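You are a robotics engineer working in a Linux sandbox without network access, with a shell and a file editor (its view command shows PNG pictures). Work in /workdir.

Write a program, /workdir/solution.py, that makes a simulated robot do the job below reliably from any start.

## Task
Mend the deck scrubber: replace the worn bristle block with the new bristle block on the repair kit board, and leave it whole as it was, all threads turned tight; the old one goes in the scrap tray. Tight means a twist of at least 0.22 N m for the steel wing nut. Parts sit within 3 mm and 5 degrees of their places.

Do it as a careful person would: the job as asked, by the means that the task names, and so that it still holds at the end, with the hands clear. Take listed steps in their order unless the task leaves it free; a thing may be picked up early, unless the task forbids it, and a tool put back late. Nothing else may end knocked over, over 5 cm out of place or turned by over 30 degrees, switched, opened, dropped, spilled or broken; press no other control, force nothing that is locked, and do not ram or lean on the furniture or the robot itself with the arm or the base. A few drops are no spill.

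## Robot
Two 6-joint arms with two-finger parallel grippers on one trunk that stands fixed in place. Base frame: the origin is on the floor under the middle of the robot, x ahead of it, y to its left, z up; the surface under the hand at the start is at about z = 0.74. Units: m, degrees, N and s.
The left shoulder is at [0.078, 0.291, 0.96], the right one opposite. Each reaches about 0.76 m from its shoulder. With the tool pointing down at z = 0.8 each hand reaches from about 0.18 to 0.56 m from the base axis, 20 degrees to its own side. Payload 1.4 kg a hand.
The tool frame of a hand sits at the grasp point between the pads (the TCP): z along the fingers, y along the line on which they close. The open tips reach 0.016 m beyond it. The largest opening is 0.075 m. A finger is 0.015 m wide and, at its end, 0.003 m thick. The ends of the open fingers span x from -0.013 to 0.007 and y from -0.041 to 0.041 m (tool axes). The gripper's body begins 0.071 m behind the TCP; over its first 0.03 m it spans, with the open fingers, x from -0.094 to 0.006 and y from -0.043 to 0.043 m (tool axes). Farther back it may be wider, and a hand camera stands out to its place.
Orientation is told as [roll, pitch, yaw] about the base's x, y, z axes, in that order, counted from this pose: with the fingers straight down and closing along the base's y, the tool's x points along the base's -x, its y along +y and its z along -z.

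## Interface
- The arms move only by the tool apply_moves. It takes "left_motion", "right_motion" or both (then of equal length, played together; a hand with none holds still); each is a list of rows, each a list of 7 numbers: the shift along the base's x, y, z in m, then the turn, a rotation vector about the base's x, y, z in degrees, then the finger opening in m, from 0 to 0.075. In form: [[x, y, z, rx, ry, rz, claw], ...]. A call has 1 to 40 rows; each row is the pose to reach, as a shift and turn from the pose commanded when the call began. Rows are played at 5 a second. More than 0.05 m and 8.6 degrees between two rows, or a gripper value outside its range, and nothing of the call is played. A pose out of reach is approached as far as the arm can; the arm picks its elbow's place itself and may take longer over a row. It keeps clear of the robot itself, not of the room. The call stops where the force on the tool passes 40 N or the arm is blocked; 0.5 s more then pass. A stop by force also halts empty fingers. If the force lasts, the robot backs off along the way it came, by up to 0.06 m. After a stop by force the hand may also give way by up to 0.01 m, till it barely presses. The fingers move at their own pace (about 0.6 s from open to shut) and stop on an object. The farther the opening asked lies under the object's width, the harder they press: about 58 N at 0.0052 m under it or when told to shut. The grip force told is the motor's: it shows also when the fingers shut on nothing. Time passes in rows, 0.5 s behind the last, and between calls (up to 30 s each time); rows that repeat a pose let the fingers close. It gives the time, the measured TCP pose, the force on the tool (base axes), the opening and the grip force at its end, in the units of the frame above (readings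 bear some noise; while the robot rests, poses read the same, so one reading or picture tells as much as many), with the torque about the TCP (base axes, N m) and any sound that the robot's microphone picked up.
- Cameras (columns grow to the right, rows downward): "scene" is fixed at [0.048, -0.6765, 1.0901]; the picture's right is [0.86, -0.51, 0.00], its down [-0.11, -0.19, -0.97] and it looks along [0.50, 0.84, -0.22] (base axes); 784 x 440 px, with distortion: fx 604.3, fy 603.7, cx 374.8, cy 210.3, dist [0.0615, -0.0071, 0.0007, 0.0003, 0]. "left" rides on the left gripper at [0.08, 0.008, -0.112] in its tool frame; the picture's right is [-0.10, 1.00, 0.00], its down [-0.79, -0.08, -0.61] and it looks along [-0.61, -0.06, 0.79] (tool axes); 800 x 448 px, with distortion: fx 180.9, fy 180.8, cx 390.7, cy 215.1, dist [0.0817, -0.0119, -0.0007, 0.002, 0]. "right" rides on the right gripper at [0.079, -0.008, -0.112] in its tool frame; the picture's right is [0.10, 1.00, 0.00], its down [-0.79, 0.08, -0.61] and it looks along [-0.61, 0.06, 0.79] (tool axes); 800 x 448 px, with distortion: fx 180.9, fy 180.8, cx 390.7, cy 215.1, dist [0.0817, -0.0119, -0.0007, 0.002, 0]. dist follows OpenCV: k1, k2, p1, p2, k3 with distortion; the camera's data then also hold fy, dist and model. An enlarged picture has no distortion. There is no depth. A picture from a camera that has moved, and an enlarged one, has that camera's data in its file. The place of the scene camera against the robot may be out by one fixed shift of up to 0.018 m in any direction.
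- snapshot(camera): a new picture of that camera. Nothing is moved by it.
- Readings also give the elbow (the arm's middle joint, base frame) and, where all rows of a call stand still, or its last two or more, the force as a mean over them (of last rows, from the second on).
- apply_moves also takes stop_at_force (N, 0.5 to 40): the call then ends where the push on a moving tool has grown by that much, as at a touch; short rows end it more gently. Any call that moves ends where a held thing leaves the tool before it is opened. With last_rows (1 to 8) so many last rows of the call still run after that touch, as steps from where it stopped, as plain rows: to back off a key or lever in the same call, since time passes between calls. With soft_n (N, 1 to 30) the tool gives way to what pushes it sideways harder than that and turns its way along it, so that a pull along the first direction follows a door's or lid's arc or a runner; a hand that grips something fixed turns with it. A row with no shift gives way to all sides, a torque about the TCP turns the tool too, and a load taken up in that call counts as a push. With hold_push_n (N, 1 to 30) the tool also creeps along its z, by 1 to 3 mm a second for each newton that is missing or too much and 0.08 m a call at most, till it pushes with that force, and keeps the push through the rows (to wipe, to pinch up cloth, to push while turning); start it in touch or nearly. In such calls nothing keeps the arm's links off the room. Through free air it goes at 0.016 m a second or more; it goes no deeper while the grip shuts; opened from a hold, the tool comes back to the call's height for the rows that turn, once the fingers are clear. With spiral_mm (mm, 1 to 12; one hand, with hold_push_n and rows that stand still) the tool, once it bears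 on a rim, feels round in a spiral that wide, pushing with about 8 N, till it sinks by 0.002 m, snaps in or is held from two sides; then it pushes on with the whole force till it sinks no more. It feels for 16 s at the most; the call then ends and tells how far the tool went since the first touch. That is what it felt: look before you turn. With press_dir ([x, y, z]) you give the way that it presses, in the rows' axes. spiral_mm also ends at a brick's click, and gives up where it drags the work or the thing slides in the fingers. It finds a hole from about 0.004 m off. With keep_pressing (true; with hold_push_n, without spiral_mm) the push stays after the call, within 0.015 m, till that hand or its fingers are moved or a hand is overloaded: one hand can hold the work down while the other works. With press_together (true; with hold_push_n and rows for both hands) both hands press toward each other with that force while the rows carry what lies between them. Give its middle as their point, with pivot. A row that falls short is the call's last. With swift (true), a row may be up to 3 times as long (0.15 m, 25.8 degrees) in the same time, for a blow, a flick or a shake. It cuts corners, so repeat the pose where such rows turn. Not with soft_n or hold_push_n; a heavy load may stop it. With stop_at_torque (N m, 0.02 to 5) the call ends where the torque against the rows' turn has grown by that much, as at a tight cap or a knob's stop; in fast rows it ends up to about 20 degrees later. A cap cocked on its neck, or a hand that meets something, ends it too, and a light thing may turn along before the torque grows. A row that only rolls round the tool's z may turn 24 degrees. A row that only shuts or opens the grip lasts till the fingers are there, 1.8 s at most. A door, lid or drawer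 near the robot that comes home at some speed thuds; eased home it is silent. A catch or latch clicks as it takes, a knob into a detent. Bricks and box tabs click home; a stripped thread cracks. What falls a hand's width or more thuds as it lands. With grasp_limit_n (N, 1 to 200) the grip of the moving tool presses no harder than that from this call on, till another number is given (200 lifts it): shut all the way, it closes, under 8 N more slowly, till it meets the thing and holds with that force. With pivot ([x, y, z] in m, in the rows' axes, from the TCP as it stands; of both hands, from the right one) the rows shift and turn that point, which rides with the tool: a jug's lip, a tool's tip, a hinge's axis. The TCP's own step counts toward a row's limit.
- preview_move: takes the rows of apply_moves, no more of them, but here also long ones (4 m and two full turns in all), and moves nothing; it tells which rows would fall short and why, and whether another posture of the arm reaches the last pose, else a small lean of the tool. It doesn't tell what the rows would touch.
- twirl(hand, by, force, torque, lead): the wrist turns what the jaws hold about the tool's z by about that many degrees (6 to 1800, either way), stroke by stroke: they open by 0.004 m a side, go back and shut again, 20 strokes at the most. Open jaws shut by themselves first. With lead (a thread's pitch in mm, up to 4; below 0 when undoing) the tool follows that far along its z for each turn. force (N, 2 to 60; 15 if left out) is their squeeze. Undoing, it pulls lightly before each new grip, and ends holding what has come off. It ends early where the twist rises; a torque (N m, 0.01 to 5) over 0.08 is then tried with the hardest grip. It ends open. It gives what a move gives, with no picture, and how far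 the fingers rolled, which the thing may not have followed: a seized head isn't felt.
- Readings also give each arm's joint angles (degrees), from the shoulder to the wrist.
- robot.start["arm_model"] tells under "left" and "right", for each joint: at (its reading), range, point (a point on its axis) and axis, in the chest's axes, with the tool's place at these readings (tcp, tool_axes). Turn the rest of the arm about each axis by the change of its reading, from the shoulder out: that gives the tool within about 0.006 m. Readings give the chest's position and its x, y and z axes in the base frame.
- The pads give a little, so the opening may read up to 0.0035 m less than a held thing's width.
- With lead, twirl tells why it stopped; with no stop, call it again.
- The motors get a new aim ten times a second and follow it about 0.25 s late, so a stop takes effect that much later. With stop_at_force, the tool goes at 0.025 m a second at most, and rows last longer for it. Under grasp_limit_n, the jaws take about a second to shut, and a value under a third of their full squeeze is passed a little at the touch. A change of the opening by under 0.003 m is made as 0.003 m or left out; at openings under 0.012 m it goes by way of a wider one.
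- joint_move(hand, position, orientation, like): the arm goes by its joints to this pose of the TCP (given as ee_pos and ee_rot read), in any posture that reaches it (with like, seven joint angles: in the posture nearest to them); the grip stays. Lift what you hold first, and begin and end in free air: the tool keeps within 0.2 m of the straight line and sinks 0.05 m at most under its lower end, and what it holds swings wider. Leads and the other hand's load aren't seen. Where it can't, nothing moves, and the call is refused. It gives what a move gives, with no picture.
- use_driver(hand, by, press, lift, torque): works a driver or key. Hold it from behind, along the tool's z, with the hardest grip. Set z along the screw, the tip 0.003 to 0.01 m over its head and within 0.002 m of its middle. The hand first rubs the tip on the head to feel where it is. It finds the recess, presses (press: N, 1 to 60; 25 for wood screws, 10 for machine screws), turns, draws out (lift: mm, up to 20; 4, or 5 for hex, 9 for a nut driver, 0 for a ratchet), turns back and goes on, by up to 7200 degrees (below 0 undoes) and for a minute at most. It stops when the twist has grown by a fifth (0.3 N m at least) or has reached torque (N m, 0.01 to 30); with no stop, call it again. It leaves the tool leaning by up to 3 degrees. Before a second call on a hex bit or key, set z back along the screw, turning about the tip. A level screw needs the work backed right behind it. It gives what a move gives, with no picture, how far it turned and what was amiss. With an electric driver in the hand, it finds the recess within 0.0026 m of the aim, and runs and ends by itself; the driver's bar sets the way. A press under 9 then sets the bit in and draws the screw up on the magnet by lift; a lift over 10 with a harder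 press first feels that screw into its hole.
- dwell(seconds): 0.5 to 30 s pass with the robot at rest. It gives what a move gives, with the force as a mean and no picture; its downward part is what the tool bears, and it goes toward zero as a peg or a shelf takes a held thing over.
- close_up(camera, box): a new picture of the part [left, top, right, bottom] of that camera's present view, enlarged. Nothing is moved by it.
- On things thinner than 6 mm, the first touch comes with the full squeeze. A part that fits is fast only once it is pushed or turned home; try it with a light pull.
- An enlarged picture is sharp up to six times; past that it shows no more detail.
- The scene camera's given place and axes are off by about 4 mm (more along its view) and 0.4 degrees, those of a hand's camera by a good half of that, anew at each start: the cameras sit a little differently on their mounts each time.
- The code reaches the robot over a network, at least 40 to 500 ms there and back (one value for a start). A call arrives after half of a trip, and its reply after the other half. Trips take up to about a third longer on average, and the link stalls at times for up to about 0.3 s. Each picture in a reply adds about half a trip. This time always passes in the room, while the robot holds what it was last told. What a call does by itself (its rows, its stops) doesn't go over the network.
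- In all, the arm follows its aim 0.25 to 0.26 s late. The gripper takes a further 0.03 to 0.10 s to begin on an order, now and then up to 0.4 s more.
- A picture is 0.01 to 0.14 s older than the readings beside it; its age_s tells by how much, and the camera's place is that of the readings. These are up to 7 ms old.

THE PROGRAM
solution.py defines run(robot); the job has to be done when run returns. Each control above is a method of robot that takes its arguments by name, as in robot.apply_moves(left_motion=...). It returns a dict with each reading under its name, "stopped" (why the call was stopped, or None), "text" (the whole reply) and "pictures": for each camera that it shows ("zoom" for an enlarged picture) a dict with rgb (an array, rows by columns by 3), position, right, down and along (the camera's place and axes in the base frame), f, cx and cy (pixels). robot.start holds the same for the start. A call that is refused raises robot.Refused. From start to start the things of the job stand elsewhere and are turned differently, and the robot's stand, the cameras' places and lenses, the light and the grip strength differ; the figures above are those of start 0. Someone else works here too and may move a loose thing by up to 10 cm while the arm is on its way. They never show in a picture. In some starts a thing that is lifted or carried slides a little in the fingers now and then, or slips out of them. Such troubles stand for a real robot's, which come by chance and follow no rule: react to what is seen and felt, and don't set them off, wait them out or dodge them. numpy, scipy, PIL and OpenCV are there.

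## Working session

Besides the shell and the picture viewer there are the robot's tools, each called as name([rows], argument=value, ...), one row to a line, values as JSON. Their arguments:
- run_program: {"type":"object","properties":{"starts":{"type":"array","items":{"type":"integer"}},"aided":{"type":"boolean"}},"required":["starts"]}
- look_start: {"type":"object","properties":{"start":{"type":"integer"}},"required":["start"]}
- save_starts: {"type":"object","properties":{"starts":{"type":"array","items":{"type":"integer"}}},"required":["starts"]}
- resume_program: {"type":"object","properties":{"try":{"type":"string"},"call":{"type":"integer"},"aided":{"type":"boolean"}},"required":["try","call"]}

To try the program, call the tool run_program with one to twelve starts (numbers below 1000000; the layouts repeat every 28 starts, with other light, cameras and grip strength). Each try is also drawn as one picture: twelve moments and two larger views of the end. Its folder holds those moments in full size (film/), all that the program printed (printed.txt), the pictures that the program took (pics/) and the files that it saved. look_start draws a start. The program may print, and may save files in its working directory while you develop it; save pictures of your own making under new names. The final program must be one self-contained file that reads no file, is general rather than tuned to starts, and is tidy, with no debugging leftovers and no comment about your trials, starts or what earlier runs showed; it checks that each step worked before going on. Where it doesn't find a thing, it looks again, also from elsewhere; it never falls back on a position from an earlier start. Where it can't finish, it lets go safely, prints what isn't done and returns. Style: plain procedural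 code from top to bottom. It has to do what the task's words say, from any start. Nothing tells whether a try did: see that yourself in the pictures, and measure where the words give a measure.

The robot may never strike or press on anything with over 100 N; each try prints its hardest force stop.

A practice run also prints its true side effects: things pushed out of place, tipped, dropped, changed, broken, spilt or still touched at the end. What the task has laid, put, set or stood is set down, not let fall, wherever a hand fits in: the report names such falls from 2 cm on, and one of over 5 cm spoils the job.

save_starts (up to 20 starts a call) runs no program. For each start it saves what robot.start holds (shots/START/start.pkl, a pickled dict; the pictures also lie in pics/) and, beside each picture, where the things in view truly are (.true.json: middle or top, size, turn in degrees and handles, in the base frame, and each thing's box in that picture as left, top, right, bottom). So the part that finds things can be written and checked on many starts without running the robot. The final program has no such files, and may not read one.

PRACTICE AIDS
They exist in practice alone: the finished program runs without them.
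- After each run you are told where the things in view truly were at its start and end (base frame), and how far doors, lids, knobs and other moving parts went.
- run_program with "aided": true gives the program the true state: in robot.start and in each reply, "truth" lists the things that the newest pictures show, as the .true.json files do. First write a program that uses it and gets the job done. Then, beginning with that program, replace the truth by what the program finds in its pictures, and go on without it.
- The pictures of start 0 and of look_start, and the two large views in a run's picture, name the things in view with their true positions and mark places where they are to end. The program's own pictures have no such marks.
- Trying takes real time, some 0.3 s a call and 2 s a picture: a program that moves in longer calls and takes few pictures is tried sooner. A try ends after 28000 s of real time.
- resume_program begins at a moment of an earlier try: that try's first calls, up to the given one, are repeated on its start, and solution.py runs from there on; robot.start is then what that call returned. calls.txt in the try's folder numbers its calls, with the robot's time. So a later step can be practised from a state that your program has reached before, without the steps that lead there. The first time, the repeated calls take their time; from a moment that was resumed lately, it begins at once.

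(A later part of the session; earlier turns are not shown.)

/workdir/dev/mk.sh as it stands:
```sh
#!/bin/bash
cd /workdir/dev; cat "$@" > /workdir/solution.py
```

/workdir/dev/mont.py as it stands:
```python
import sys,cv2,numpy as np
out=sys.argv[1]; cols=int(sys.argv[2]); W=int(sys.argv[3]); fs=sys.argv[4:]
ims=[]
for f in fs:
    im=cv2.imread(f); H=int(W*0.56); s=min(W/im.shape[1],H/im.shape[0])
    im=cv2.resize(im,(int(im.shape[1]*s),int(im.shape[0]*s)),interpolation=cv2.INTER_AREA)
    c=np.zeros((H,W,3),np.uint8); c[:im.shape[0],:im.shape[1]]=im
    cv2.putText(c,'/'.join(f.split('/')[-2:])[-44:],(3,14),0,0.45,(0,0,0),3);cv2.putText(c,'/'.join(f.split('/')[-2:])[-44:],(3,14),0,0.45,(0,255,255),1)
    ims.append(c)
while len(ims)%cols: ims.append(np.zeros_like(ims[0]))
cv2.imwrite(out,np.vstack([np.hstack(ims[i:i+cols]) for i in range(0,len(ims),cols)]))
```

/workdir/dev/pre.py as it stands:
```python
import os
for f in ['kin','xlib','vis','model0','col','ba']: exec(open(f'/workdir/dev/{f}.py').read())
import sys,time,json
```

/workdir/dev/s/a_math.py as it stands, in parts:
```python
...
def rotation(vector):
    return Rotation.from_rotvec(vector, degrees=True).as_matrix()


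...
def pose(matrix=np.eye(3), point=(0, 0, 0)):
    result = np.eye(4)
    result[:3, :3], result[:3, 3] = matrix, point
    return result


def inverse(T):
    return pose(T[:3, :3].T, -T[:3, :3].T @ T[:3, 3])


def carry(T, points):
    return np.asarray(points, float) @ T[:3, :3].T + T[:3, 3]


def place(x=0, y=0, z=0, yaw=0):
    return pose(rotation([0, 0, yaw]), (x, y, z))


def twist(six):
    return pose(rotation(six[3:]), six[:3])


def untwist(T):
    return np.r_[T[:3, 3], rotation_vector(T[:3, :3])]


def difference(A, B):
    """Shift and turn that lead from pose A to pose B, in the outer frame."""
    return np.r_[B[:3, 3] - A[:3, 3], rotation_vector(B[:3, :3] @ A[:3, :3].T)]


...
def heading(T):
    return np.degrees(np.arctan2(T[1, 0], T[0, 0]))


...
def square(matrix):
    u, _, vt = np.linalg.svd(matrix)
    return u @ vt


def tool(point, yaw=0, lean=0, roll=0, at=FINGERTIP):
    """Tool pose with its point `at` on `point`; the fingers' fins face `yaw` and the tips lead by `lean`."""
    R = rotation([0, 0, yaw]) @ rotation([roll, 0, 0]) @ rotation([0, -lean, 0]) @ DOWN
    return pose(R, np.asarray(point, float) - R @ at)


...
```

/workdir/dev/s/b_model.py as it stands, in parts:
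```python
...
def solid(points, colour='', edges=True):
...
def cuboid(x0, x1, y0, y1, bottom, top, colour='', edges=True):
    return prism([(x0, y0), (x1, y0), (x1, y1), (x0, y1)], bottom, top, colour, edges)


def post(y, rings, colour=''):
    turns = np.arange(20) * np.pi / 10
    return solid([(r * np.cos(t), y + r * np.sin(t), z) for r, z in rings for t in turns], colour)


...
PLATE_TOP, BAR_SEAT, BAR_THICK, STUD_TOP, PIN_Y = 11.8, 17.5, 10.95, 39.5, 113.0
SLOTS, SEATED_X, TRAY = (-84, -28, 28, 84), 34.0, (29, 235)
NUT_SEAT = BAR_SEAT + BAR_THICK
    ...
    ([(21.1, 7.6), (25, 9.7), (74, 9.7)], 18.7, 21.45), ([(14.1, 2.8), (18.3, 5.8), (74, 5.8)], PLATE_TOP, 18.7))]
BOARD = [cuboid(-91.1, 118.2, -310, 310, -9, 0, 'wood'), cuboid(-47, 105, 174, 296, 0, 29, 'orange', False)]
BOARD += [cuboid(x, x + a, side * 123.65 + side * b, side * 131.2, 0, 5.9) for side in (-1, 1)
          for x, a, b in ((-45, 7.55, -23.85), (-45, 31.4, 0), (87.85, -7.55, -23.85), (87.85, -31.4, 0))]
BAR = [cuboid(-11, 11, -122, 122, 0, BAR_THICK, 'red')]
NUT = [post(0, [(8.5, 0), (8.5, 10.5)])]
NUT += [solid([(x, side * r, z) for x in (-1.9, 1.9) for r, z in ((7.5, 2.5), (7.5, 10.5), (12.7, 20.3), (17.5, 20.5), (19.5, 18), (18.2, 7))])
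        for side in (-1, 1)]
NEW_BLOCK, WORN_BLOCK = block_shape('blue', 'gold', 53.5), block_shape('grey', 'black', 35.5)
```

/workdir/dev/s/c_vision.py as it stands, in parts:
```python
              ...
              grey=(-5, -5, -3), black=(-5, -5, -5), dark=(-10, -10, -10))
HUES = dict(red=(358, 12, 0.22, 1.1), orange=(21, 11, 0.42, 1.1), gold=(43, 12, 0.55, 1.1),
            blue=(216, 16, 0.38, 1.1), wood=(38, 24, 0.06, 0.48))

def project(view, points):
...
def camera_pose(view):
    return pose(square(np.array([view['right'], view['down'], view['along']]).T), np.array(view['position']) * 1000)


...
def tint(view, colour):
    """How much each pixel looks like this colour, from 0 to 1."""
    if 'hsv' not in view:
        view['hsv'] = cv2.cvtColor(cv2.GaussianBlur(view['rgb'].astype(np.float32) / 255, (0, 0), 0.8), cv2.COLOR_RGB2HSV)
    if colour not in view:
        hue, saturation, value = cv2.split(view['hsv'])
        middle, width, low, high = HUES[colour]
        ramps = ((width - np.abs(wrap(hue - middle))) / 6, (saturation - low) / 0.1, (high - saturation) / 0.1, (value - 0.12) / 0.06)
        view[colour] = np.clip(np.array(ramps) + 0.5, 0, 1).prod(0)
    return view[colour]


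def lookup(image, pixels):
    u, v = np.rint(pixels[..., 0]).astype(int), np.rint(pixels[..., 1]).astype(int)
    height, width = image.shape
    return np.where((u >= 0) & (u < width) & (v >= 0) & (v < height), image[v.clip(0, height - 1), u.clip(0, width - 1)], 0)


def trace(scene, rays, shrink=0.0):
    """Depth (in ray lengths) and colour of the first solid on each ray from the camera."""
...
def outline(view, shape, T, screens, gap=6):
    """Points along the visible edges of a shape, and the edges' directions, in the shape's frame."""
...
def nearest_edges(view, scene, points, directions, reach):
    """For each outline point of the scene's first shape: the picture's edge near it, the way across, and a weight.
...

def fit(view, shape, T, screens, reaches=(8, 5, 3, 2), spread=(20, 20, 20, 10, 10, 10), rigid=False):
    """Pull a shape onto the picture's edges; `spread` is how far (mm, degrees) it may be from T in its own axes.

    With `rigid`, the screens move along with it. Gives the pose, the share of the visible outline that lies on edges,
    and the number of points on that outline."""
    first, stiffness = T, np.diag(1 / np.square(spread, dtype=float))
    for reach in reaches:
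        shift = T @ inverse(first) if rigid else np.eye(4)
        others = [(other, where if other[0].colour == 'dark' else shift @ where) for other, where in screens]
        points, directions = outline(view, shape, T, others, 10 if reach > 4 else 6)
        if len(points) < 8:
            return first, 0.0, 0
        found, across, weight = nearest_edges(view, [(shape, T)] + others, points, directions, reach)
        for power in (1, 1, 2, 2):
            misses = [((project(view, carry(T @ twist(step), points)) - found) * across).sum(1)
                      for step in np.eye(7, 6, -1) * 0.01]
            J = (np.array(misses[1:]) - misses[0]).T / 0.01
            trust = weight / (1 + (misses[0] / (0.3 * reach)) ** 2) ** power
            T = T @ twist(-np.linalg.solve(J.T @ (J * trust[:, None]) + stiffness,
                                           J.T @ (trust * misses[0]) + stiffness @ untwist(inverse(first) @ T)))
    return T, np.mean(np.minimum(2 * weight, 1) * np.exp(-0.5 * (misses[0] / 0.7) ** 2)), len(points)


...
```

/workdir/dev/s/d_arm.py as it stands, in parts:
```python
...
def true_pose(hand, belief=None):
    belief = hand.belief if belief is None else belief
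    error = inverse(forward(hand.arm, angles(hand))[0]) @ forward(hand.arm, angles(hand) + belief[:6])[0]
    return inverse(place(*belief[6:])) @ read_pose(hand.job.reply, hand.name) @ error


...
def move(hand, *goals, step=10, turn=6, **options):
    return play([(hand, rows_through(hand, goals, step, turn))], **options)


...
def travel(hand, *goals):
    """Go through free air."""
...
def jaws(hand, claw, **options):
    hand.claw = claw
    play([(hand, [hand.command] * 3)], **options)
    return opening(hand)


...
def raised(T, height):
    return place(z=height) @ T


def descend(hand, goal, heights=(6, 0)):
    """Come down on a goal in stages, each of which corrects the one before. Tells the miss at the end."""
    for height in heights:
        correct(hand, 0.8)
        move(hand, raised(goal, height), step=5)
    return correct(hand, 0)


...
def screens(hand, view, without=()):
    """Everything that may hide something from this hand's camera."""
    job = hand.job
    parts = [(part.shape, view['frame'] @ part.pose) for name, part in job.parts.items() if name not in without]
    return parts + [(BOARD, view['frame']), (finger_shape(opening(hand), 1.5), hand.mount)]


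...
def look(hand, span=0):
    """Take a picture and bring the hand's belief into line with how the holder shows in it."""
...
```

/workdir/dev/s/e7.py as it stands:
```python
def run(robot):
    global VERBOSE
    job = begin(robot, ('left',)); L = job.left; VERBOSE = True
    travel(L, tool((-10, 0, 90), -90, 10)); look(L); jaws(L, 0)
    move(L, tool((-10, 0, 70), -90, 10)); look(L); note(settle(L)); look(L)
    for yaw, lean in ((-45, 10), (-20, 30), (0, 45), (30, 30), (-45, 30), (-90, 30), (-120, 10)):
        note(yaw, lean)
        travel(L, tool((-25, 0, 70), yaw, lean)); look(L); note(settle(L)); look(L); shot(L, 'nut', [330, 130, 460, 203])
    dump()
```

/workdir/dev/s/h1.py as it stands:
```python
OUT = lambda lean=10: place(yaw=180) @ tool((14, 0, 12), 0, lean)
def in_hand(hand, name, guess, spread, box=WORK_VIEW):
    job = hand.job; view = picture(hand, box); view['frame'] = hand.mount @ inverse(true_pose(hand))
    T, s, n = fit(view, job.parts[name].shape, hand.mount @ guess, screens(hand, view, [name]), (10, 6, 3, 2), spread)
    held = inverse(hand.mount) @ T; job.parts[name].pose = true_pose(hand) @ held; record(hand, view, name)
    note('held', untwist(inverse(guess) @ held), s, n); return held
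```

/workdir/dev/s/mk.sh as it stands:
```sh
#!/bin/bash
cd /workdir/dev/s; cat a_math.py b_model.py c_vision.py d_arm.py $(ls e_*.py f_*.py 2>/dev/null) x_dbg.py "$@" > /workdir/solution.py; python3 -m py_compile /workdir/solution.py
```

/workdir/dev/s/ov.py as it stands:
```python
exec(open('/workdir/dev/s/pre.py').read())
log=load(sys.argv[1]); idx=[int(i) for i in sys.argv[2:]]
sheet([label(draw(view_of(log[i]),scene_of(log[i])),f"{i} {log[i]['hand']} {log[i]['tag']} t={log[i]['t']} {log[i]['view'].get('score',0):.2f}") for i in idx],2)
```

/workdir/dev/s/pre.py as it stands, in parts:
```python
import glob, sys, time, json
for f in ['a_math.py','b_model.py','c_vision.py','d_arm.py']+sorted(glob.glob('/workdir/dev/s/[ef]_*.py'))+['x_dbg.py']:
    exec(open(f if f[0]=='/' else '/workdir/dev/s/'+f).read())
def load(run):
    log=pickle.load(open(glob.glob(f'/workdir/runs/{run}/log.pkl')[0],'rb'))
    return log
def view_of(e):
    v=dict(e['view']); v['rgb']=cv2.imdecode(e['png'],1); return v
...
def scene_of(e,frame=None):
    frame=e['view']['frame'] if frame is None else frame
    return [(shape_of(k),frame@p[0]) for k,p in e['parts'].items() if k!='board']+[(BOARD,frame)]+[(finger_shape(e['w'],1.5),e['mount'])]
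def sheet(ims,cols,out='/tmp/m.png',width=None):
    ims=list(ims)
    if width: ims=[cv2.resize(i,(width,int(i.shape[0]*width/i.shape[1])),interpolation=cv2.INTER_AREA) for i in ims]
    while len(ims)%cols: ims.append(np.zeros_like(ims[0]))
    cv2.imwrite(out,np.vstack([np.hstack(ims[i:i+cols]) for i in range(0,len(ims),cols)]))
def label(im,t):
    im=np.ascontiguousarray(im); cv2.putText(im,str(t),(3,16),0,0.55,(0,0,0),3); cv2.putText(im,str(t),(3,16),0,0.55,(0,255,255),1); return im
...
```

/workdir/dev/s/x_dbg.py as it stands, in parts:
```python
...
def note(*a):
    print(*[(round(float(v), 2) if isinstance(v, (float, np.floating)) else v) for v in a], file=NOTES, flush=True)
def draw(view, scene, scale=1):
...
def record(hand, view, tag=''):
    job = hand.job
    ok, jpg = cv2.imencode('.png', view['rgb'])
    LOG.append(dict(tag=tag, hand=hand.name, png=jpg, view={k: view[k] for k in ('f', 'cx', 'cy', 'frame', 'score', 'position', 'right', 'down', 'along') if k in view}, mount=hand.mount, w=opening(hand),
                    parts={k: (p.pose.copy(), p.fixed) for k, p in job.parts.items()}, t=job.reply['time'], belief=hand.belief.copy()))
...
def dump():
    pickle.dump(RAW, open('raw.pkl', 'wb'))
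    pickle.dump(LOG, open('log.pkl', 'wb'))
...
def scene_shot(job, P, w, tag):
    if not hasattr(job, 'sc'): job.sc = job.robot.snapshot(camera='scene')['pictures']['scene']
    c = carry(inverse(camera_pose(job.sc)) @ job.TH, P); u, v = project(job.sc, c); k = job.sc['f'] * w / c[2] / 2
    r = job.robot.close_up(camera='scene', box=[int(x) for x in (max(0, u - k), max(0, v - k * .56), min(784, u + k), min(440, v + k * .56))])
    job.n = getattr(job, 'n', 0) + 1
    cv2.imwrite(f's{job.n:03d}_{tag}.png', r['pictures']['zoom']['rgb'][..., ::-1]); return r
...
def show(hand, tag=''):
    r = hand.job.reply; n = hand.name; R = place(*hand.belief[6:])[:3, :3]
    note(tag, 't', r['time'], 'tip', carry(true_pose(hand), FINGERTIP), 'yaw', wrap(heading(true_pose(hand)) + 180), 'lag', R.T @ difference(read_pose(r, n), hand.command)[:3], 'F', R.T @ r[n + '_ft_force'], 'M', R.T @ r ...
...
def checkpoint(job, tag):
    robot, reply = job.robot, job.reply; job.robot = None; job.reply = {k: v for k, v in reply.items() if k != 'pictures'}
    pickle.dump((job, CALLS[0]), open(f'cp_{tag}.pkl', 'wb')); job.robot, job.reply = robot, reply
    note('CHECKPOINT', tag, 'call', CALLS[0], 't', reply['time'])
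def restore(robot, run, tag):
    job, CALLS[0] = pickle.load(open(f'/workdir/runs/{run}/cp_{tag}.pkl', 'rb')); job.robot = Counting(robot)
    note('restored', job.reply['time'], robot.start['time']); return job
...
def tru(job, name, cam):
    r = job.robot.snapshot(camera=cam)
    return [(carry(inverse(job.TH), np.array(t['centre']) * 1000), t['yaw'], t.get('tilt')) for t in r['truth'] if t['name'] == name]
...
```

View /tmp/m.png

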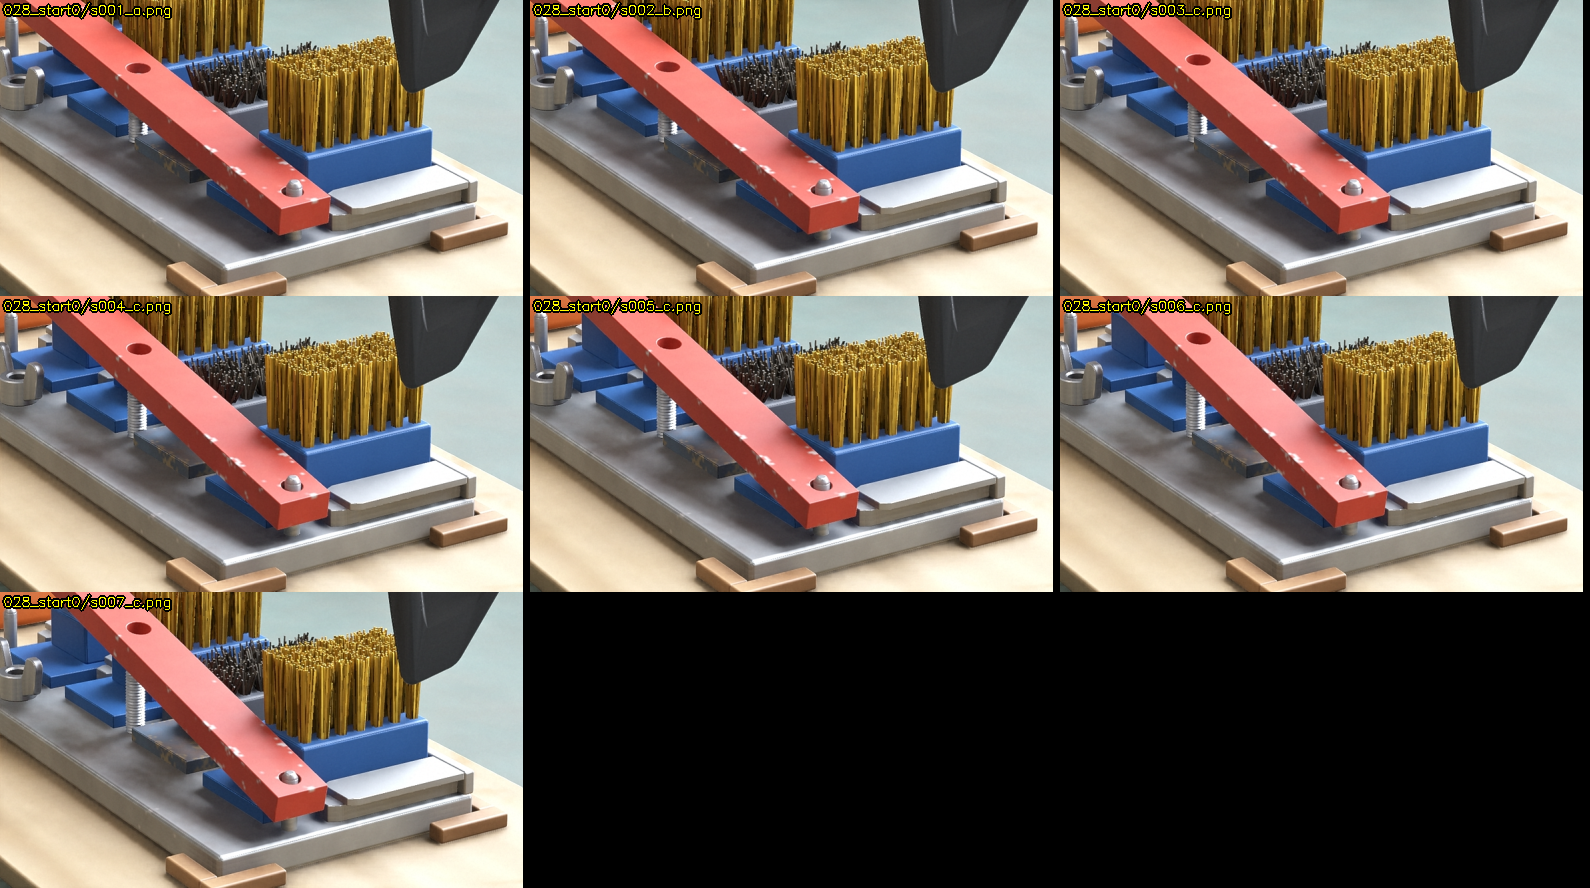

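```bash
cd /workdir/dev/s; cat > e17.py <<'EOF'
def swung(yaw, pitch=0, z=BAR_SEAT):
    return place(0, -PIN_Y, z, yaw) @ pose(rotation([pitch, 0, 0])) @ place(0, PIN_Y)
def see(hand, name, guess, spread=(5, 5, 3, 3, 8, 4)):
    job = hand.job; job.parts[name].pose = guess; job.parts[name].fixed = False; view = look(hand)
    T, s, n = fit(view, job.parts[name].shape, view['frame'] @ guess, screens(hand, view, [name]), (14, 8, 5, 3, 2), spread)
    job.parts[name].pose = T = inverse(view['frame']) @ T; record(hand, view, name); note('see', name, untwist(T), s, n, tru(job, 'clamp bar', 'left')); return T
END = tool((0, 121, 2), -90, 38, at=(6.3, 0, 16))
MID = tool((0, 0, 3.5), -90, 15)
def run(robot):
    job = restore(robot, '027_start0', 'overbar'); L = job.left
    note(descend(L, swung(0) @ END, (11, 0))); jaws(L, 0); show(L, 'bar')
    move(L, *[swung(0, p) @ END for p in (3, 6, 9, 13)], step=4); show(L, 'up'); note(tru(job, 'clamp bar', 'left'), tru(job, 'scrubber holder', 'left')); scene_shot(job, (0, 0, 30), 300, 'up')
    move(L, *[swung(a, 13) @ END for a in (6, 12, 18, 24)], step=6); show(L, 'swung'); note(tru(job, 'clamp bar', 'left'), tru(job, 'scrubber holder', 'left')); scene_shot(job, (0, 0, 30), 300, 'sw')
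    move(L, *[swung(24, p) @ END for p in (6, 0, -3.5)], step=4); show(L, 'down'); note(tru(job, 'clamp bar', 'left'), tru(job, 'scrubber holder', 'left')); scene_shot(job, (0, 0, 30), 300, 'dn')
    jaws(L, 34); move(L, raised(L.goal, 30)); note(tru(job, 'clamp bar', 'left'), tru(job, 'scrubber holder', 'left')); scene_shot(job, (0, 0, 30), 300, 'rest')
    B = swung(24, -4); travel(L, raised(B @ MID, 70)); B = see(L, 'bar', B)
    travel(L, raised(B @ MID, 24)); B = see(L, 'bar', B); checkpoint(job, 'swung')
    Bf = place(*B[:3, 3], heading(B))
    note(descend(L, Bf @ MID, (11, 0))); jaws(L, 0); show(L, 'mid'); held = inverse(true_pose(L)) @ see(L, 'bar', B)
    move(L, raised(Bf @ MID, 27), step=4); show(L, 'off'); held = inverse(true_pose(L)) @ see(L, 'bar', true_pose(L) @ held); scene_shot(job, (0, 0, 30), 300, 'off')
    P = place(-74, 0, 0)
    move(L, raised(P, 42) @ inverse(held)); note(descend(L, raised(P, -1) @ inverse(held), (11, 0))); show(L, 'set'); jaws(L, 34); move(L, raised(L.goal, 50)); B = see(L, 'bar', P)
    scene_shot(job, (0, 0, 30), 400, 'parked'); checkpoint(job, 'parked')
    travel(L, raised(B @ END, 40)); look(L); move(L, raised(B @ END, 24)); note(descend(L, B @ END, (11, 0))); jaws(L, 0); show(L, 'end')
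    move(L, raised(L.goal, 25), step=3); show(L, 'end');  note(tru(job, 'clamp bar', 'left')); scene_shot(job, (0, 0, 30), 400, 'cant')
    dump()
EOF
./mk.sh h1.py e17.py
```

```text
(no output)
```

resume_program(try="027_start0", call=472, aided=true)

```text
start 0: the program ran to its end; ended at 712 s after 53 calls; force stops 0; side effects: ds bar is still touched; picture: runs/029_start0/film.png
truly, at the start (base frame, m): bristle block middle [0.51, 0.134, 0.787], turned -90.0 degrees; bristle block middle [0.51, 0.078, 0.787], turned -90.0 degrees; bristle block middle [0.542, -0.215, 0.775], turned 134.0 degrees; bristle block middle [0.51, -0.034, 0.787], turned -90.0 degrees; clamp bar middle [0.476, 0.05, 0.772], turned -90.0 degrees; steel wing nut middle [0.476, 0.05, 0.788], turned -90.0 degrees; worn bristle block middle [0.51, 0.022, 0.778], turned -90.0 degrees; scrap top [0.505, 0.285, 0.753], turned -90.0 degrees; scrubber holder middle [0.497, 0.05, 0.769], turned -90.0 degrees; repair kit board middle [0.49, 0.05, 0.747], turned -90.0 degrees; scrap tray middle [0.505, 0.285, 0.763], turned -90.0 degrees
truly, at the end (base frame, m): bristle block middle [0.509, 0.133, 0.787], turned -90.0 degrees; bristle block middle [0.51, 0.078, 0.787], turned -90.0 degrees; bristle block middle [0.543, -0.215, 0.775], turned 134.0 degrees; bristle block middle [0.51, -0.035, 0.787], turned -90.0 degrees; clamp bar middle [0.399, 0.039, 0.763], turned -90.0 degrees; steel wing nut middle [0.454, 0.112, 0.771], turned -89.0 degrees; worn bristle block middle [0.51, 0.021, 0.778], turned -89.0 degrees; scrap top [0.505, 0.285, 0.753], turned -90.0 degrees; repair kit board middle [0.49, 0.05, 0.747], turned -90.0 degrees; scrap tray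 middle [0.505, 0.285, 0.763], turned -90.0 degrees; scrubber holder middle [0.498, 0.049, 0.769], turned -90.0 degrees; blue work t-shirt middle [0.457, -0.553, 0.784], its own corners (two of the hem, then the upper outer ends) [[0.466, -0.647, 0.743], [0.439, -0.543, 0.742], [0.586, -0.634, 0.752], [0.398, -0.622, 0.741]], the middle of its top edge [0.49, -0.443, 0.745], 12% lying open
```

```bash
cd /workdir/runs; cat 029_start0/notes.txt | cut -c1-220; python3 ../dev/mont.py /tmp/m.png 3 530 029_start0/s00[1-7]*
```

```text
restored 650.3 650.6
[-0.03 -0.54 -0.86]
bar t 655.2 tip [ -0.12 116.64  22.7 ] yaw -90.31 lag [ 0.22 -0.99 -2.38] F [-3.8 -0.6  1.7] M [ 0.17 -0.04  0.02] w 21.8 58.2  
up t 659.4 tip [ -0.13 108.09  72.04] yaw -90.36 lag [ 0.12  0.25 -0.35] F [-2.2  0.5 -4.7] M [-0.02 -0.07  0.03] w 21.8 58.0  
[(array([-1., -4., 47.]), -89.0, 12)] [(array([22., -1., 20.]), -90.0, 0)]
swung t 664.8 tip [-89.92  88.52  72.78] yaw -66.11 lag [-0.3   0.64 -1.08] F [ 6.4  -0.89 -1.8 ] M [-0.19 -0.02 -0.05] w 21.8 58.2  
[(array([-45., -14.,  46.]), -66.0, 12)] [(array([22., -1., 20.]), -90.0, 0)]
down t 670.5 tip [-92.84  95.43  11.43] yaw -66.2 lag [-0.17  0.28 -5.04] F [ 0.2 -0.7  2.7] M [0.01 0.01 0.01] w 21.8 58.2  
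[(array([-46., -11.,  18.]), -66.0, 4)] [(array([22., -1., 20.]), -90.0, 0)]
[(array([-46., -11.,  16.]), -65.0, 11)] [(array([22., -1., 20.]), -90.0, 0)]
look left [-2.02 -0.86 -1.56  0.26  0.19 -0.64] [0.63 0.63 0.63] 591
see bar [-49.31  -2.72  17.69  -3.65  -1.47  24.16] 0.88 178 [(array([-46., -11.,  16.]), -65.0, 11)]
look left [ 0.51 -0.07 -0.15  0.2   0.75  0.02] [0.6 0.6 0.6] 590
see bar [-50.75   0.07  16.24  -4.24  -1.83  24.29] 0.91 208 [(array([-46., -11.,  16.]), -65.0, 11)]
CHECKPOINT swung call 499 t 679.5
[0.74 0.07 0.23]
mid t 685.1 tip [-51.48   0.49  19.27] yaw -65.47 lag [ 1.02 -0.03 -3.37] F [-2.31  1.59  0.5 ] M [-0.02 -0.04 -0.05] w 21.1 58.6  
look left [ 1.11  0.87 -0.38  0.34 -0.18  0.24] [0.58 0.59 0.58] 602
see bar [-49.18   0.19  10.    -3.58  -6.09  24.23] 0.84 183 [(array([-45., -11.,  17.]), -66.0, 5)]
off t 688.4 tip [-52.71   0.91  42.39] yaw -65.53 lag [ 2.18 -0.31  0.47] F [ 1.   -0.79 -4.  ] M [ 0.   -0.02 -0.02] w 21.1 57.9  
look left [ 0.15  0.66 -0.43  0.17  0.35  0.13] [0.62 0.63 0.62] 611
see bar [-51.58   0.12  32.52  -2.52  -5.37  24.15] 0.83 184 [(array([-47., -10.,  40.]), -66.0, 4)]
[-0.15  0.85  0.11]
set t 695.2 tip [-73.71  -0.27   8.84] yaw -89.1 lag [ 0.02  0.16 -4.13] F [-1.31  1.99 -0.2 ] M [0.1  0.02 0.02] w 21.1 58.4  
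look left [ 4.02 -0.55  7.71  0.25  4.72 -0.46] [0.4  0.4  0.37 0.4  0.4  0.3  0.33 0.23 0.24] 641
see bar [-73.9   -7.22  -2.03  -2.16   2.91   0.18] 0.94 153 [(array([-73., -13.,   5.]), -90.0, 0)]
CHECKPOINT parked call 516 t 698.5
look left [ 0.21 -0.48  0.43 -0.   -0.81  0.12] [0.63 0.63 0.46] 514
[ 1.14  0.92 -4.09]
end t 708.7 tip [-71.96 107.26   3.3 ] yaw -87.44 lag [-1.7  1.4 -7.5] F [-3.53  2.77 10.4 ] M [ 0.02 -0.12  0.06] w 21.4 57.9  
end t 711.3 tip [-76.06 110.5   22.09] yaw -87.04 lag [ 2.26 -1.55 -1.46] F [ 1.5   0.31 -3.3 ] M [ 0.02  0.   -0.02] w 21.4 57.9  
[(array([-77., -11.,  14.]), -90.0, 4)]
```

View /tmp/m.png

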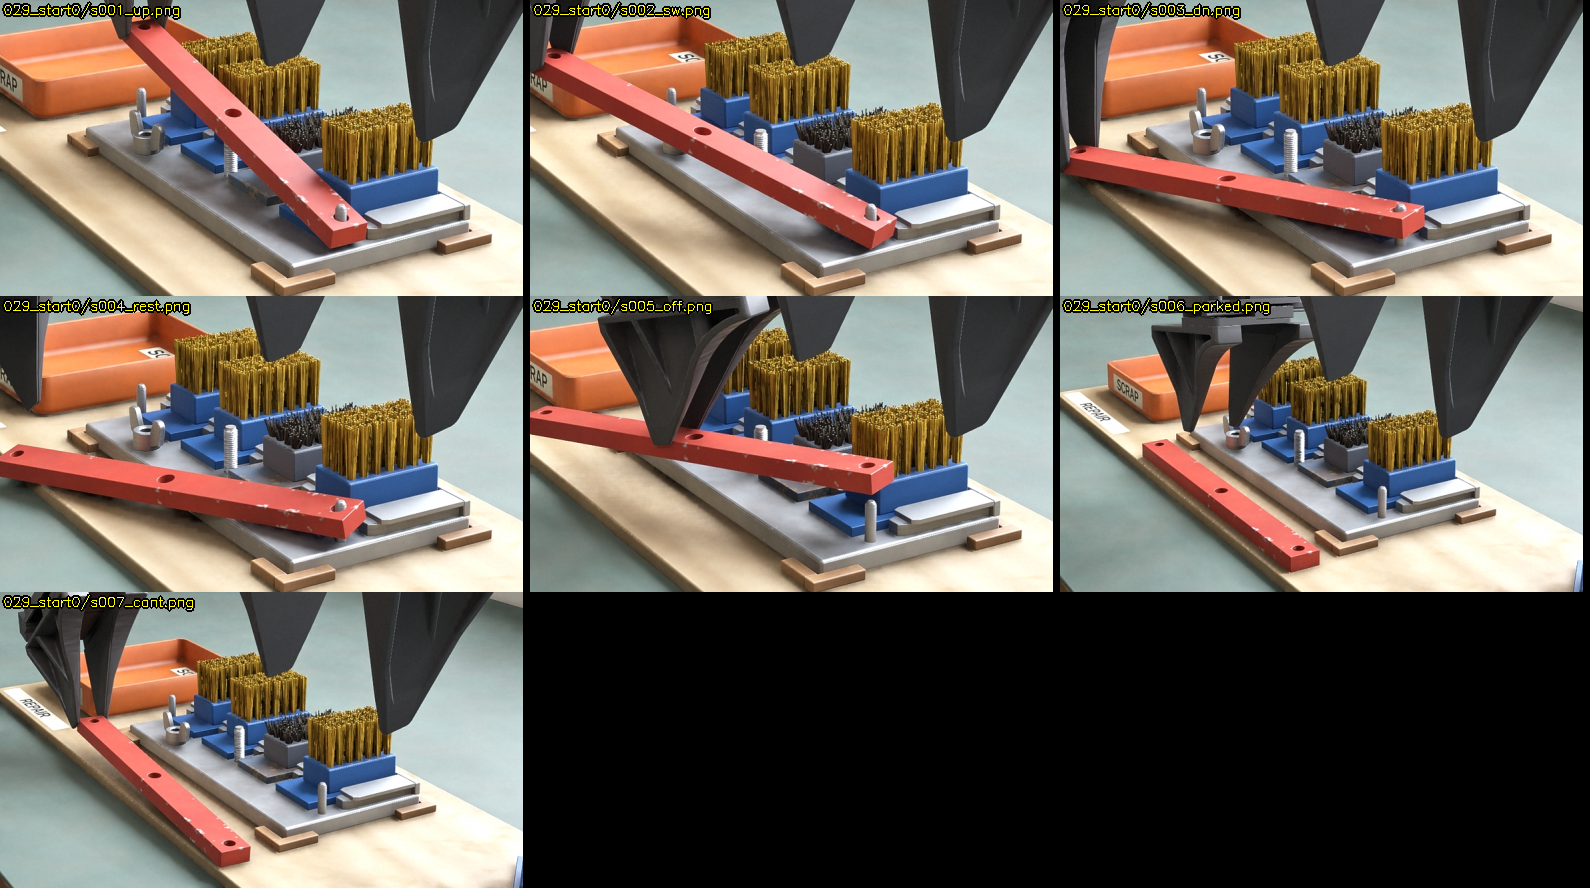

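```bash
cd /workdir/dev/s; cat > t10.py <<'EOF'
exec(open('/workdir/dev/s/pre.py').read())
log=load('029_start0')
print([(i,e['tag'],e['t']) for i,e in enumerate(log)])
EOF
python3 t10.py; python3 ov.py 029_start0 1 3 7 9
```

```text
[(0, '', 677.2), (1, 'bar', 677.2), (2, '', 679.5), (3, 'bar', 679.5), (4, '', 685.1), (5, 'bar', 685.1), (6, '', 688.4), (7, 'bar', 688.4), (8, '', 698.5), (9, 'bar', 698.5), (10, '', 702.3)]
```

View /tmp/m.png

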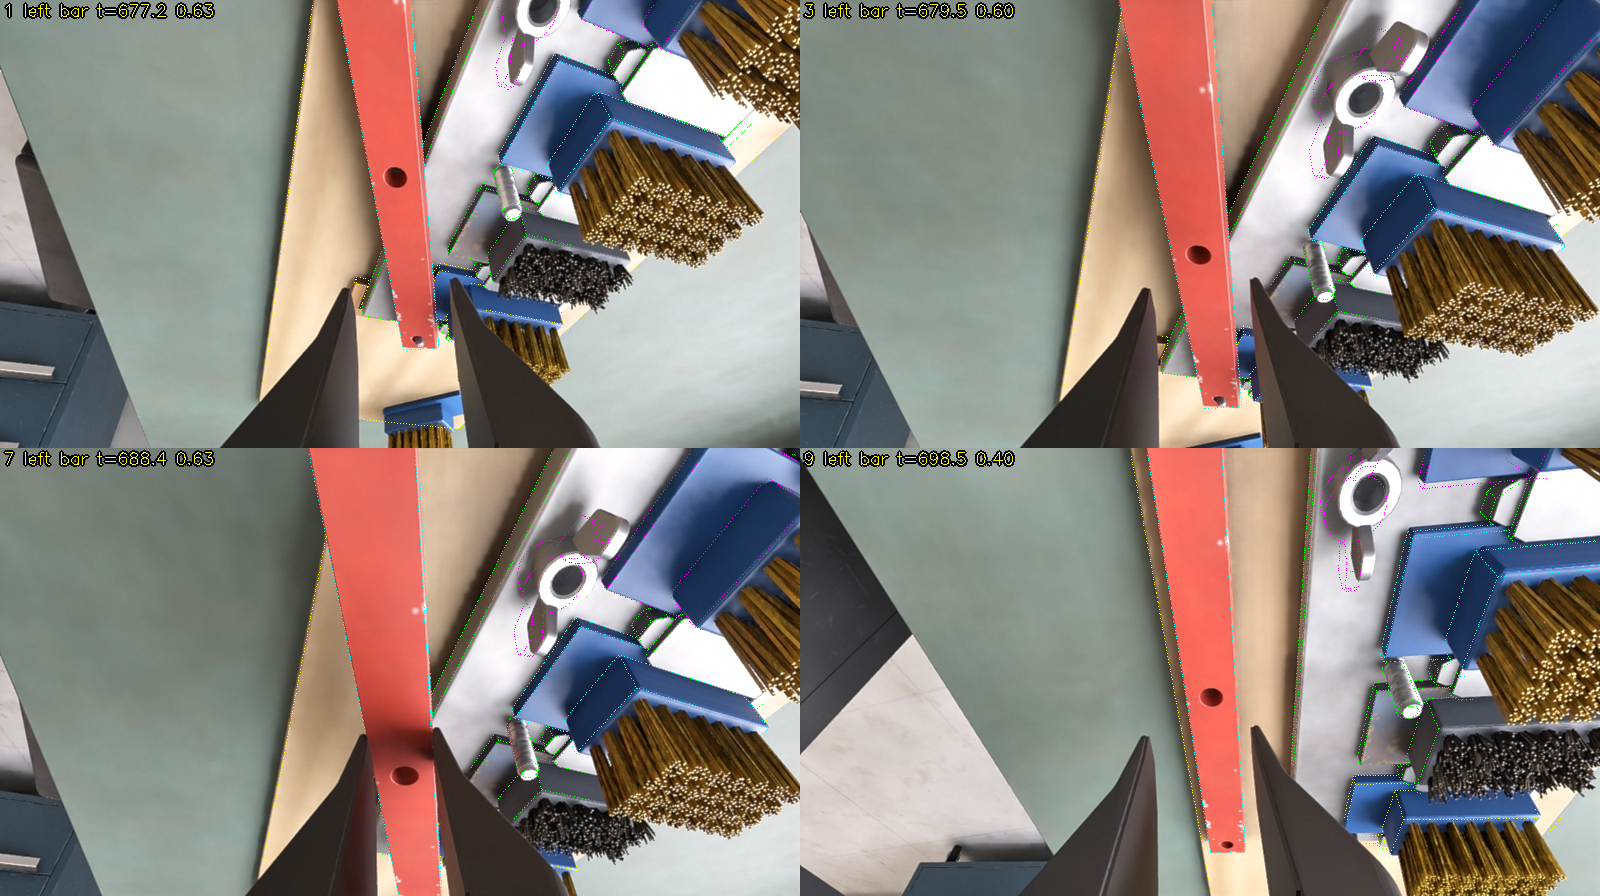

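```bash
cd /workdir/dev/s; cat > t10.py <<'EOF'
exec(open('/workdir/dev/s/pre.py').read())
log=load('027_start0')
ims=[]
for i in (6,7):
    e=log[i]; v=view_of(e); 
    ims.append(draw(v,scene_of(e),2)[150:800,400:1200])
sheet(ims,2)
EOF
python3 t10.py
```

```text
(no output)
```

View /tmp/m.png

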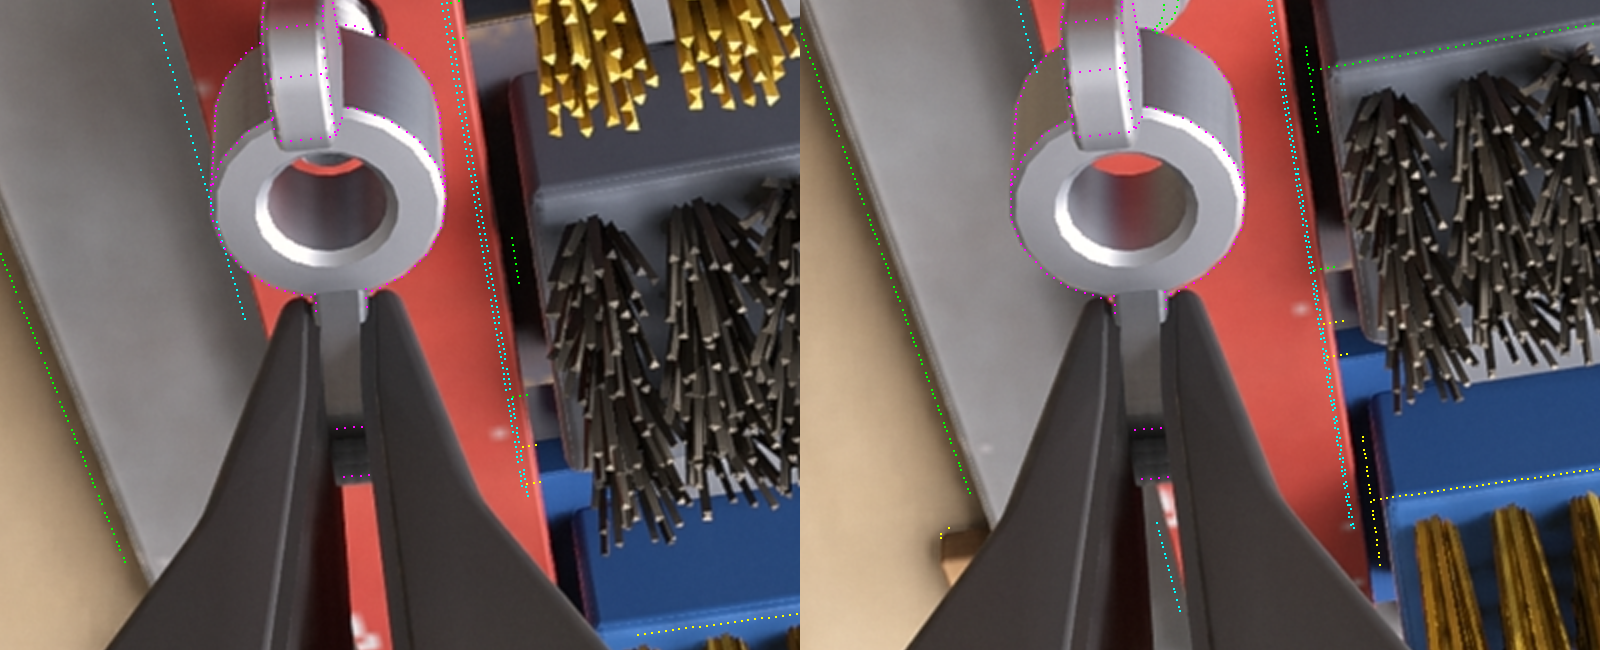

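```bash
cd /workdir/dev; cp -r s s_old3; cd s; mkdir -p old; mv e7.py e8.py e9.py e1[0-7].py h1.py t[1-9].py t10.py old/
python3 - <<'EOF'
import re
b=open('b_model.py').read()
b=b.replace("""BOARD = [cuboid(-91.1, 118.2, -310, 310, -9, 0, 'wood'), cuboid(-47, 105, 174, 296, 0, 29, 'orange', False)]
""","""BOARD = [cuboid(-91.1, 118.2, -310, 310, -9, 0, 'wood')]
""")
b=b.replace("""BAR = [cuboid(-11, 11, -122, 122, 0, BAR_THICK, 'red')]
""","""BAR = [cuboid(-11, 11, -122, 122, 0, BAR_THICK, 'red')]
BAR += [post(y, [(r, BAR_THICK), (r, BAR_THICK + 0.02)], 'dark') for y, r in ((-PIN_Y, 4.5), (0, 5.2), (PIN_Y, 4.5))]
TRAY = [cuboid(-75, 75, -60, 60, 0, 28, 'orange', False)]
""")
b=b.replace("SLOTS, SEATED_X, TRAY = (-84, -28, 28, 84), 34.0, (29, 235)","SLOTS, SEATED_X, TRAY_FLOOR, TABLE_TOP = (-84, -28, 28, 84), 34.0, 4.0, -9.0")
open('b_model.py','w').write(b)
c=open('c_vision.py').read()
c=c[:c.index('def fit(')]+'''def fit(view, shape, T, screens, reaches=(8, 5, 3, 2), spread=(20, 20, 20, 10, 10, 10), riders=()):
    """Pull a shape onto the picture's edges; `spread` is how far (mm, degrees) it may be from T in its own axes.

    Screens and riders may hide it; the riders' poses count from the shape's. Gives the pose, the share of the visible
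    outline that lies on edges, and the number of points on that outline."""
    first, stiffness = T, np.diag(1 / np.square(spread, dtype=float))
    for reach in reaches:
        others = screens + [(other, T @ where) for other, where in riders]
        points, directions = outline(view, shape, T, others, 10 if reach > 4 else 6)
        if len(points) < 8:
            return first, 0.0, 0
        found, across, weight = nearest_edges(view, [(shape, T)] + others, points, directions, reach)
        for power in (1, 1, 2, 2):
            misses = [((project(view, carry(T @ twist(step), points)) - found) * across).sum(1)
                      for step in np.eye(7, 6, -1) * 0.01]
            J = (np.array(misses[1:]) - misses[0]).T / 0.01
            trust = weight / (1 + (misses[0] / (0.3 * reach)) ** 2) ** power
            T = T @ twist(-np.linalg.solve(J.T @ (J * trust[:, None]) + stiffness,
                                           J.T @ (trust * misses[0]) + stiffness @ untwist(inverse(first) @ T)))
    return T, np.mean(np.minimum(2 * weight, 1) * np.exp(-0.5 * (misses[0] / 0.7) ** 2)), len(points)


def evidence(view, colour, screens):
    """For each pixel, how much it speaks for this colour; nothing where a known thing is the cause."""
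    image = ((tint(view, colour) - 0.4) / 0.6).astype(np.float32)
    for shape, T in screens:
        for body in shape:
            corners = carry(T, body.points)
            pixels = project(view, corners)[(corners[:, 2] > 5) & (np.abs(project(view, corners)) < 5000).all(1)]
            if body.colour in (colour, 'dark') and len(pixels) > 2:
                cv2.fillConvexPoly(image, cv2.convexHull(pixels.astype(np.int32)), 0)
    return image


def coloured_points(view, shape, T, gap):
    """Points about `gap` apart on those faces of a shape at T that are turned to the camera, by colour."""
    eye, corners = inverse(view['frame'])[:3, 3], carry(T, np.vstack([body.points for body in shape]))
    sight = corners.mean(0) - eye
    sideways = np.linalg.svd(sight[None])[2][1:]
    spans = (corners - corners.mean(0)) @ sideways.T * 1.3
    grid = np.meshgrid(*[np.arange(low, high, gap) for low, high in zip(spans.min(0), spans.max(0))])
    rays = sight + np.stack(grid, -1).reshape(-1, 2) @ sideways
    depth, colours = trace([(shape, place(*-eye) @ T)], rays)
    return {colour: eye + rays[colours == colour] * depth[colours == colour, None] for colour in HUES if colour in colours}


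def search(view, shape, T, screens, reach, step, turns):
    """Slide a shape about on its level and turn it, to where its colours fit best. Gives the pose and its merit (up to 1)."""
    line = np.arange(-reach, reach + 0.1, step)
    shifts = np.stack(np.meshgrid(line, line, [0]), -1).reshape(-1, 1, 3)
    images = {body.colour: None for body in shape if body.colour in HUES}
    images = {colour: evidence(view, colour, screens) for colour in images}
    size = np.ptp(np.vstack([body.points for body in shape]), axis=0)
    found = []
    for turn in turns:
        turned = place(*T[:3, 3], turn) @ pose(T[:3, :3])
        patches = coloured_points(view, shape, turned, np.sqrt(size[0] * size[1]) / 15)
        score = sum(lookup(images[colour], project(view, carry(view['frame'], points + shifts))).sum(1)
                    for colour, points in patches.items())
        found.append((score.max(), place(*shifts[score.argmax(), 0]) @ turned, sum(map(len, patches.values()))))
    score, T, count = max(found, key=lambda entry: entry[0])
    return T, score / count


def transformed(shape, T):
    return [solid(carry(T, body.points), body.colour, body.edges) for body in shape]


'''
c=c.replace("""HUES = dict(red=(358, 12, 0.22, 1.1), orange=(21, 11, 0.42, 1.1), gold=(43, 12, 0.55, 1.1),
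            blue=(216, 16, 0.38, 1.1), wood=(38, 24, 0.06, 0.48))""","""HUES = dict(red=(358, 12, 0.22), orange=(21, 11, 0.42), gold=(43, 12, 0.55), blue=(216, 16, 0.38))""")
c=c.replace("middle, width, low, high = HUES[colour]","middle, width, faintest = HUES[colour]").replace("(saturation - low) / 0.1, (high - saturation) / 0.1, ","(saturation - faintest) / 0.1, ")
open('c_vision.py','w').write(c)
EOF
cat > t1.py <<'EOF'
exec(open('/workdir/dev/s/pre.py').read())
# colour search for holder and new block in the start pictures, against the truth
shape=transformed(BAR,place(z=BAR_SEAT))+[b for y in SLOTS for b in transformed(NEW_BLOCK,place(SEATED_X,y,PLATE_TOP))]
for st in range(0,28,2):
    s=pickle.load(open(f'/workdir/shots/{st}/start.pkl','rb')); tr=json.load(open(f'/workdir/shots/{st}/pics/000_scene.true.json'))['things']
    bar=[t for t in tr if t['name']=='clamp bar'][0]; TH=place(*np.array(bar['centre'][:2])*1000,749,bar['yaw']+90)
    nb=min([t for t in tr if t['name']=='bristle block'],key=lambda t:t['centre'][2])
    for cam in ('left','right'):
        v=dict(s['pictures'][cam]); v['frame']=inverse(camera_pose(v)); t=time.time()
        T,m=search(v,shape,place(450,0,749),[],200,10,range(-90,91,6)); t1=time.time()-t
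        T,m2=search(v,shape,T,[],15,3,range(-8,9,2))
        out=f'{st} {cam} {difference(TH,T)[[0,1,5]]} {m:.2f} {m2:.2f} {t1:.1f}s'
        if cam=='right':
            v['frame']=v['frame']@T; scr=[(shape,v['frame'])]
            B,m=search(v,NEW_BLOCK,place(20,-220,0),scr,150,8,range(0,360,20)); B,m2=search(v,NEW_BLOCK,B,scr,12,2,range(0,360,10))
            out+=f' block {difference(inverse(TH)@place(*np.array(nb["centre"][:2])*1000,749,nb["yaw"]+90),B)[[0,1,5]]} {m:.2f} {m2:.2f}'
        print(out)
EOF
python3 t1.py
```

```text
0 left [-3. -1.  0.] -0.29 -0.25 0.7s
0 right [  1. -10.   0.] -0.24 -0.23 0.6s block [-24. 183. 136.] 0.00 0.00
2 left [-26. -80. -22.] -0.24 -0.24 0.6s
2 right [11. 24. -4.] -0.43 -0.43 0.6s block [ 29.   0. 126.] 0.00 0.06
4 left [9. 2. 5.] -0.17 -0.13 0.7s
4 right [30. 25. -1.] -0.26 -0.25 0.7s block [ 43.29 120.84 145.  ] -0.00 0.00
6 left [-22. -20.  -2.] -0.19 -0.11 0.7s
6 right [-6. -4. -4.] -0.23 -0.22 0.7s block [-53. 147. 134.] 0.00 0.00
8 left [  7. -20.  -2.] -0.30 -0.26 0.7s
8 right [24. 17. -4.] -0.22 -0.23 0.7s block [-29. 108. -12.] 0.00 0.00
10 left [ 18. -21.   2.] -0.30 -0.28 0.7s
10 right [10. 16.  0.] -0.24 -0.21 0.7s block [-49. 186. 175.] 0.00 0.00
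12 left [-16. -20.   2.] -0.33 -0.29 0.7s
12 right [ 1. 32. -2.] -0.18 -0.15 0.7s block [  8. -17. -25.] 0.09 0.12
14 left [-13.   2.  -2.] -0.29 -0.25 0.6s
14 right [-6. -4.  0.] -0.19 -0.21 0.7s block [-41. 167.  98.] 0.00 0.00
16 left [ 31. -10.   6.] -0.16 -0.08 0.6s
16 right [-3.  9. -2.] -0.47 -0.47 0.6s block [ -48.  151. -141.] 0.00 0.00
18 left [  64. -255.   74.] -0.38 -0.36 0.6s
18 right [-13. -74.   4.] -0.60 -0.60 0.6s block [  23.  160. -168.] -0.02 0.00
20 left [ -3. -15.  -3.] 0.13 0.13 0.6s
20 right [27. 22. -5.] -0.17 -0.11 0.7s block [ 0.04  2.78 11.  ] 0.31 0.34
22 left [-29.   7.  -2.] -0.24 -0.21 0.6s
22 right [17. 30. -6.] -0.30 -0.28 0.7s block [ 71. 170. 146.] 0.00 0.00
24 left [0. 5. 3.] -0.02 0.07 0.7s
24 right [  8. -22.   1.] -0.22 -0.17 0.6s block [ 64.26  97.73 105.  ] -0.01 0.00
26 left [-9. 13.  4.] -0.10 -0.05 0.6s
26 right [-9. 16.  4.] -0.13 -0.11 0.7s block [ -9. 184. -52.] 0.00 0.00
```

```bash
cd /workdir/dev/s; cat > t2.py <<'EOF'
exec(open('/workdir/dev/s/pre.py').read())
ims=[]
for st,cam in ((0,'right'),(2,'right'),(16,'right'),(18,'right'),(18,'left'),(20,'left')):
    s=pickle.load(open(f'/workdir/shots/{st}/start.pkl','rb')); v=dict(s['pictures'][cam])
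    m=np.zeros(v['rgb'].shape,np.float32)
    for c,col in (('red',(0,0,255)),('blue',(255,0,0)),('gold',(0,255,255)),('orange',(0,128,0))): m+=tint(v,c)[...,None]*col
    for im in (v['rgb'][...,::-1],m.clip(0,255).astype(np.uint8)): ims.append(label(cv2.resize(im[100:300,220:600],(400,210)),f'{st}{cam}'))
sheet(ims,4)
EOF
python3 t2.py
```

```text
(no output)
```

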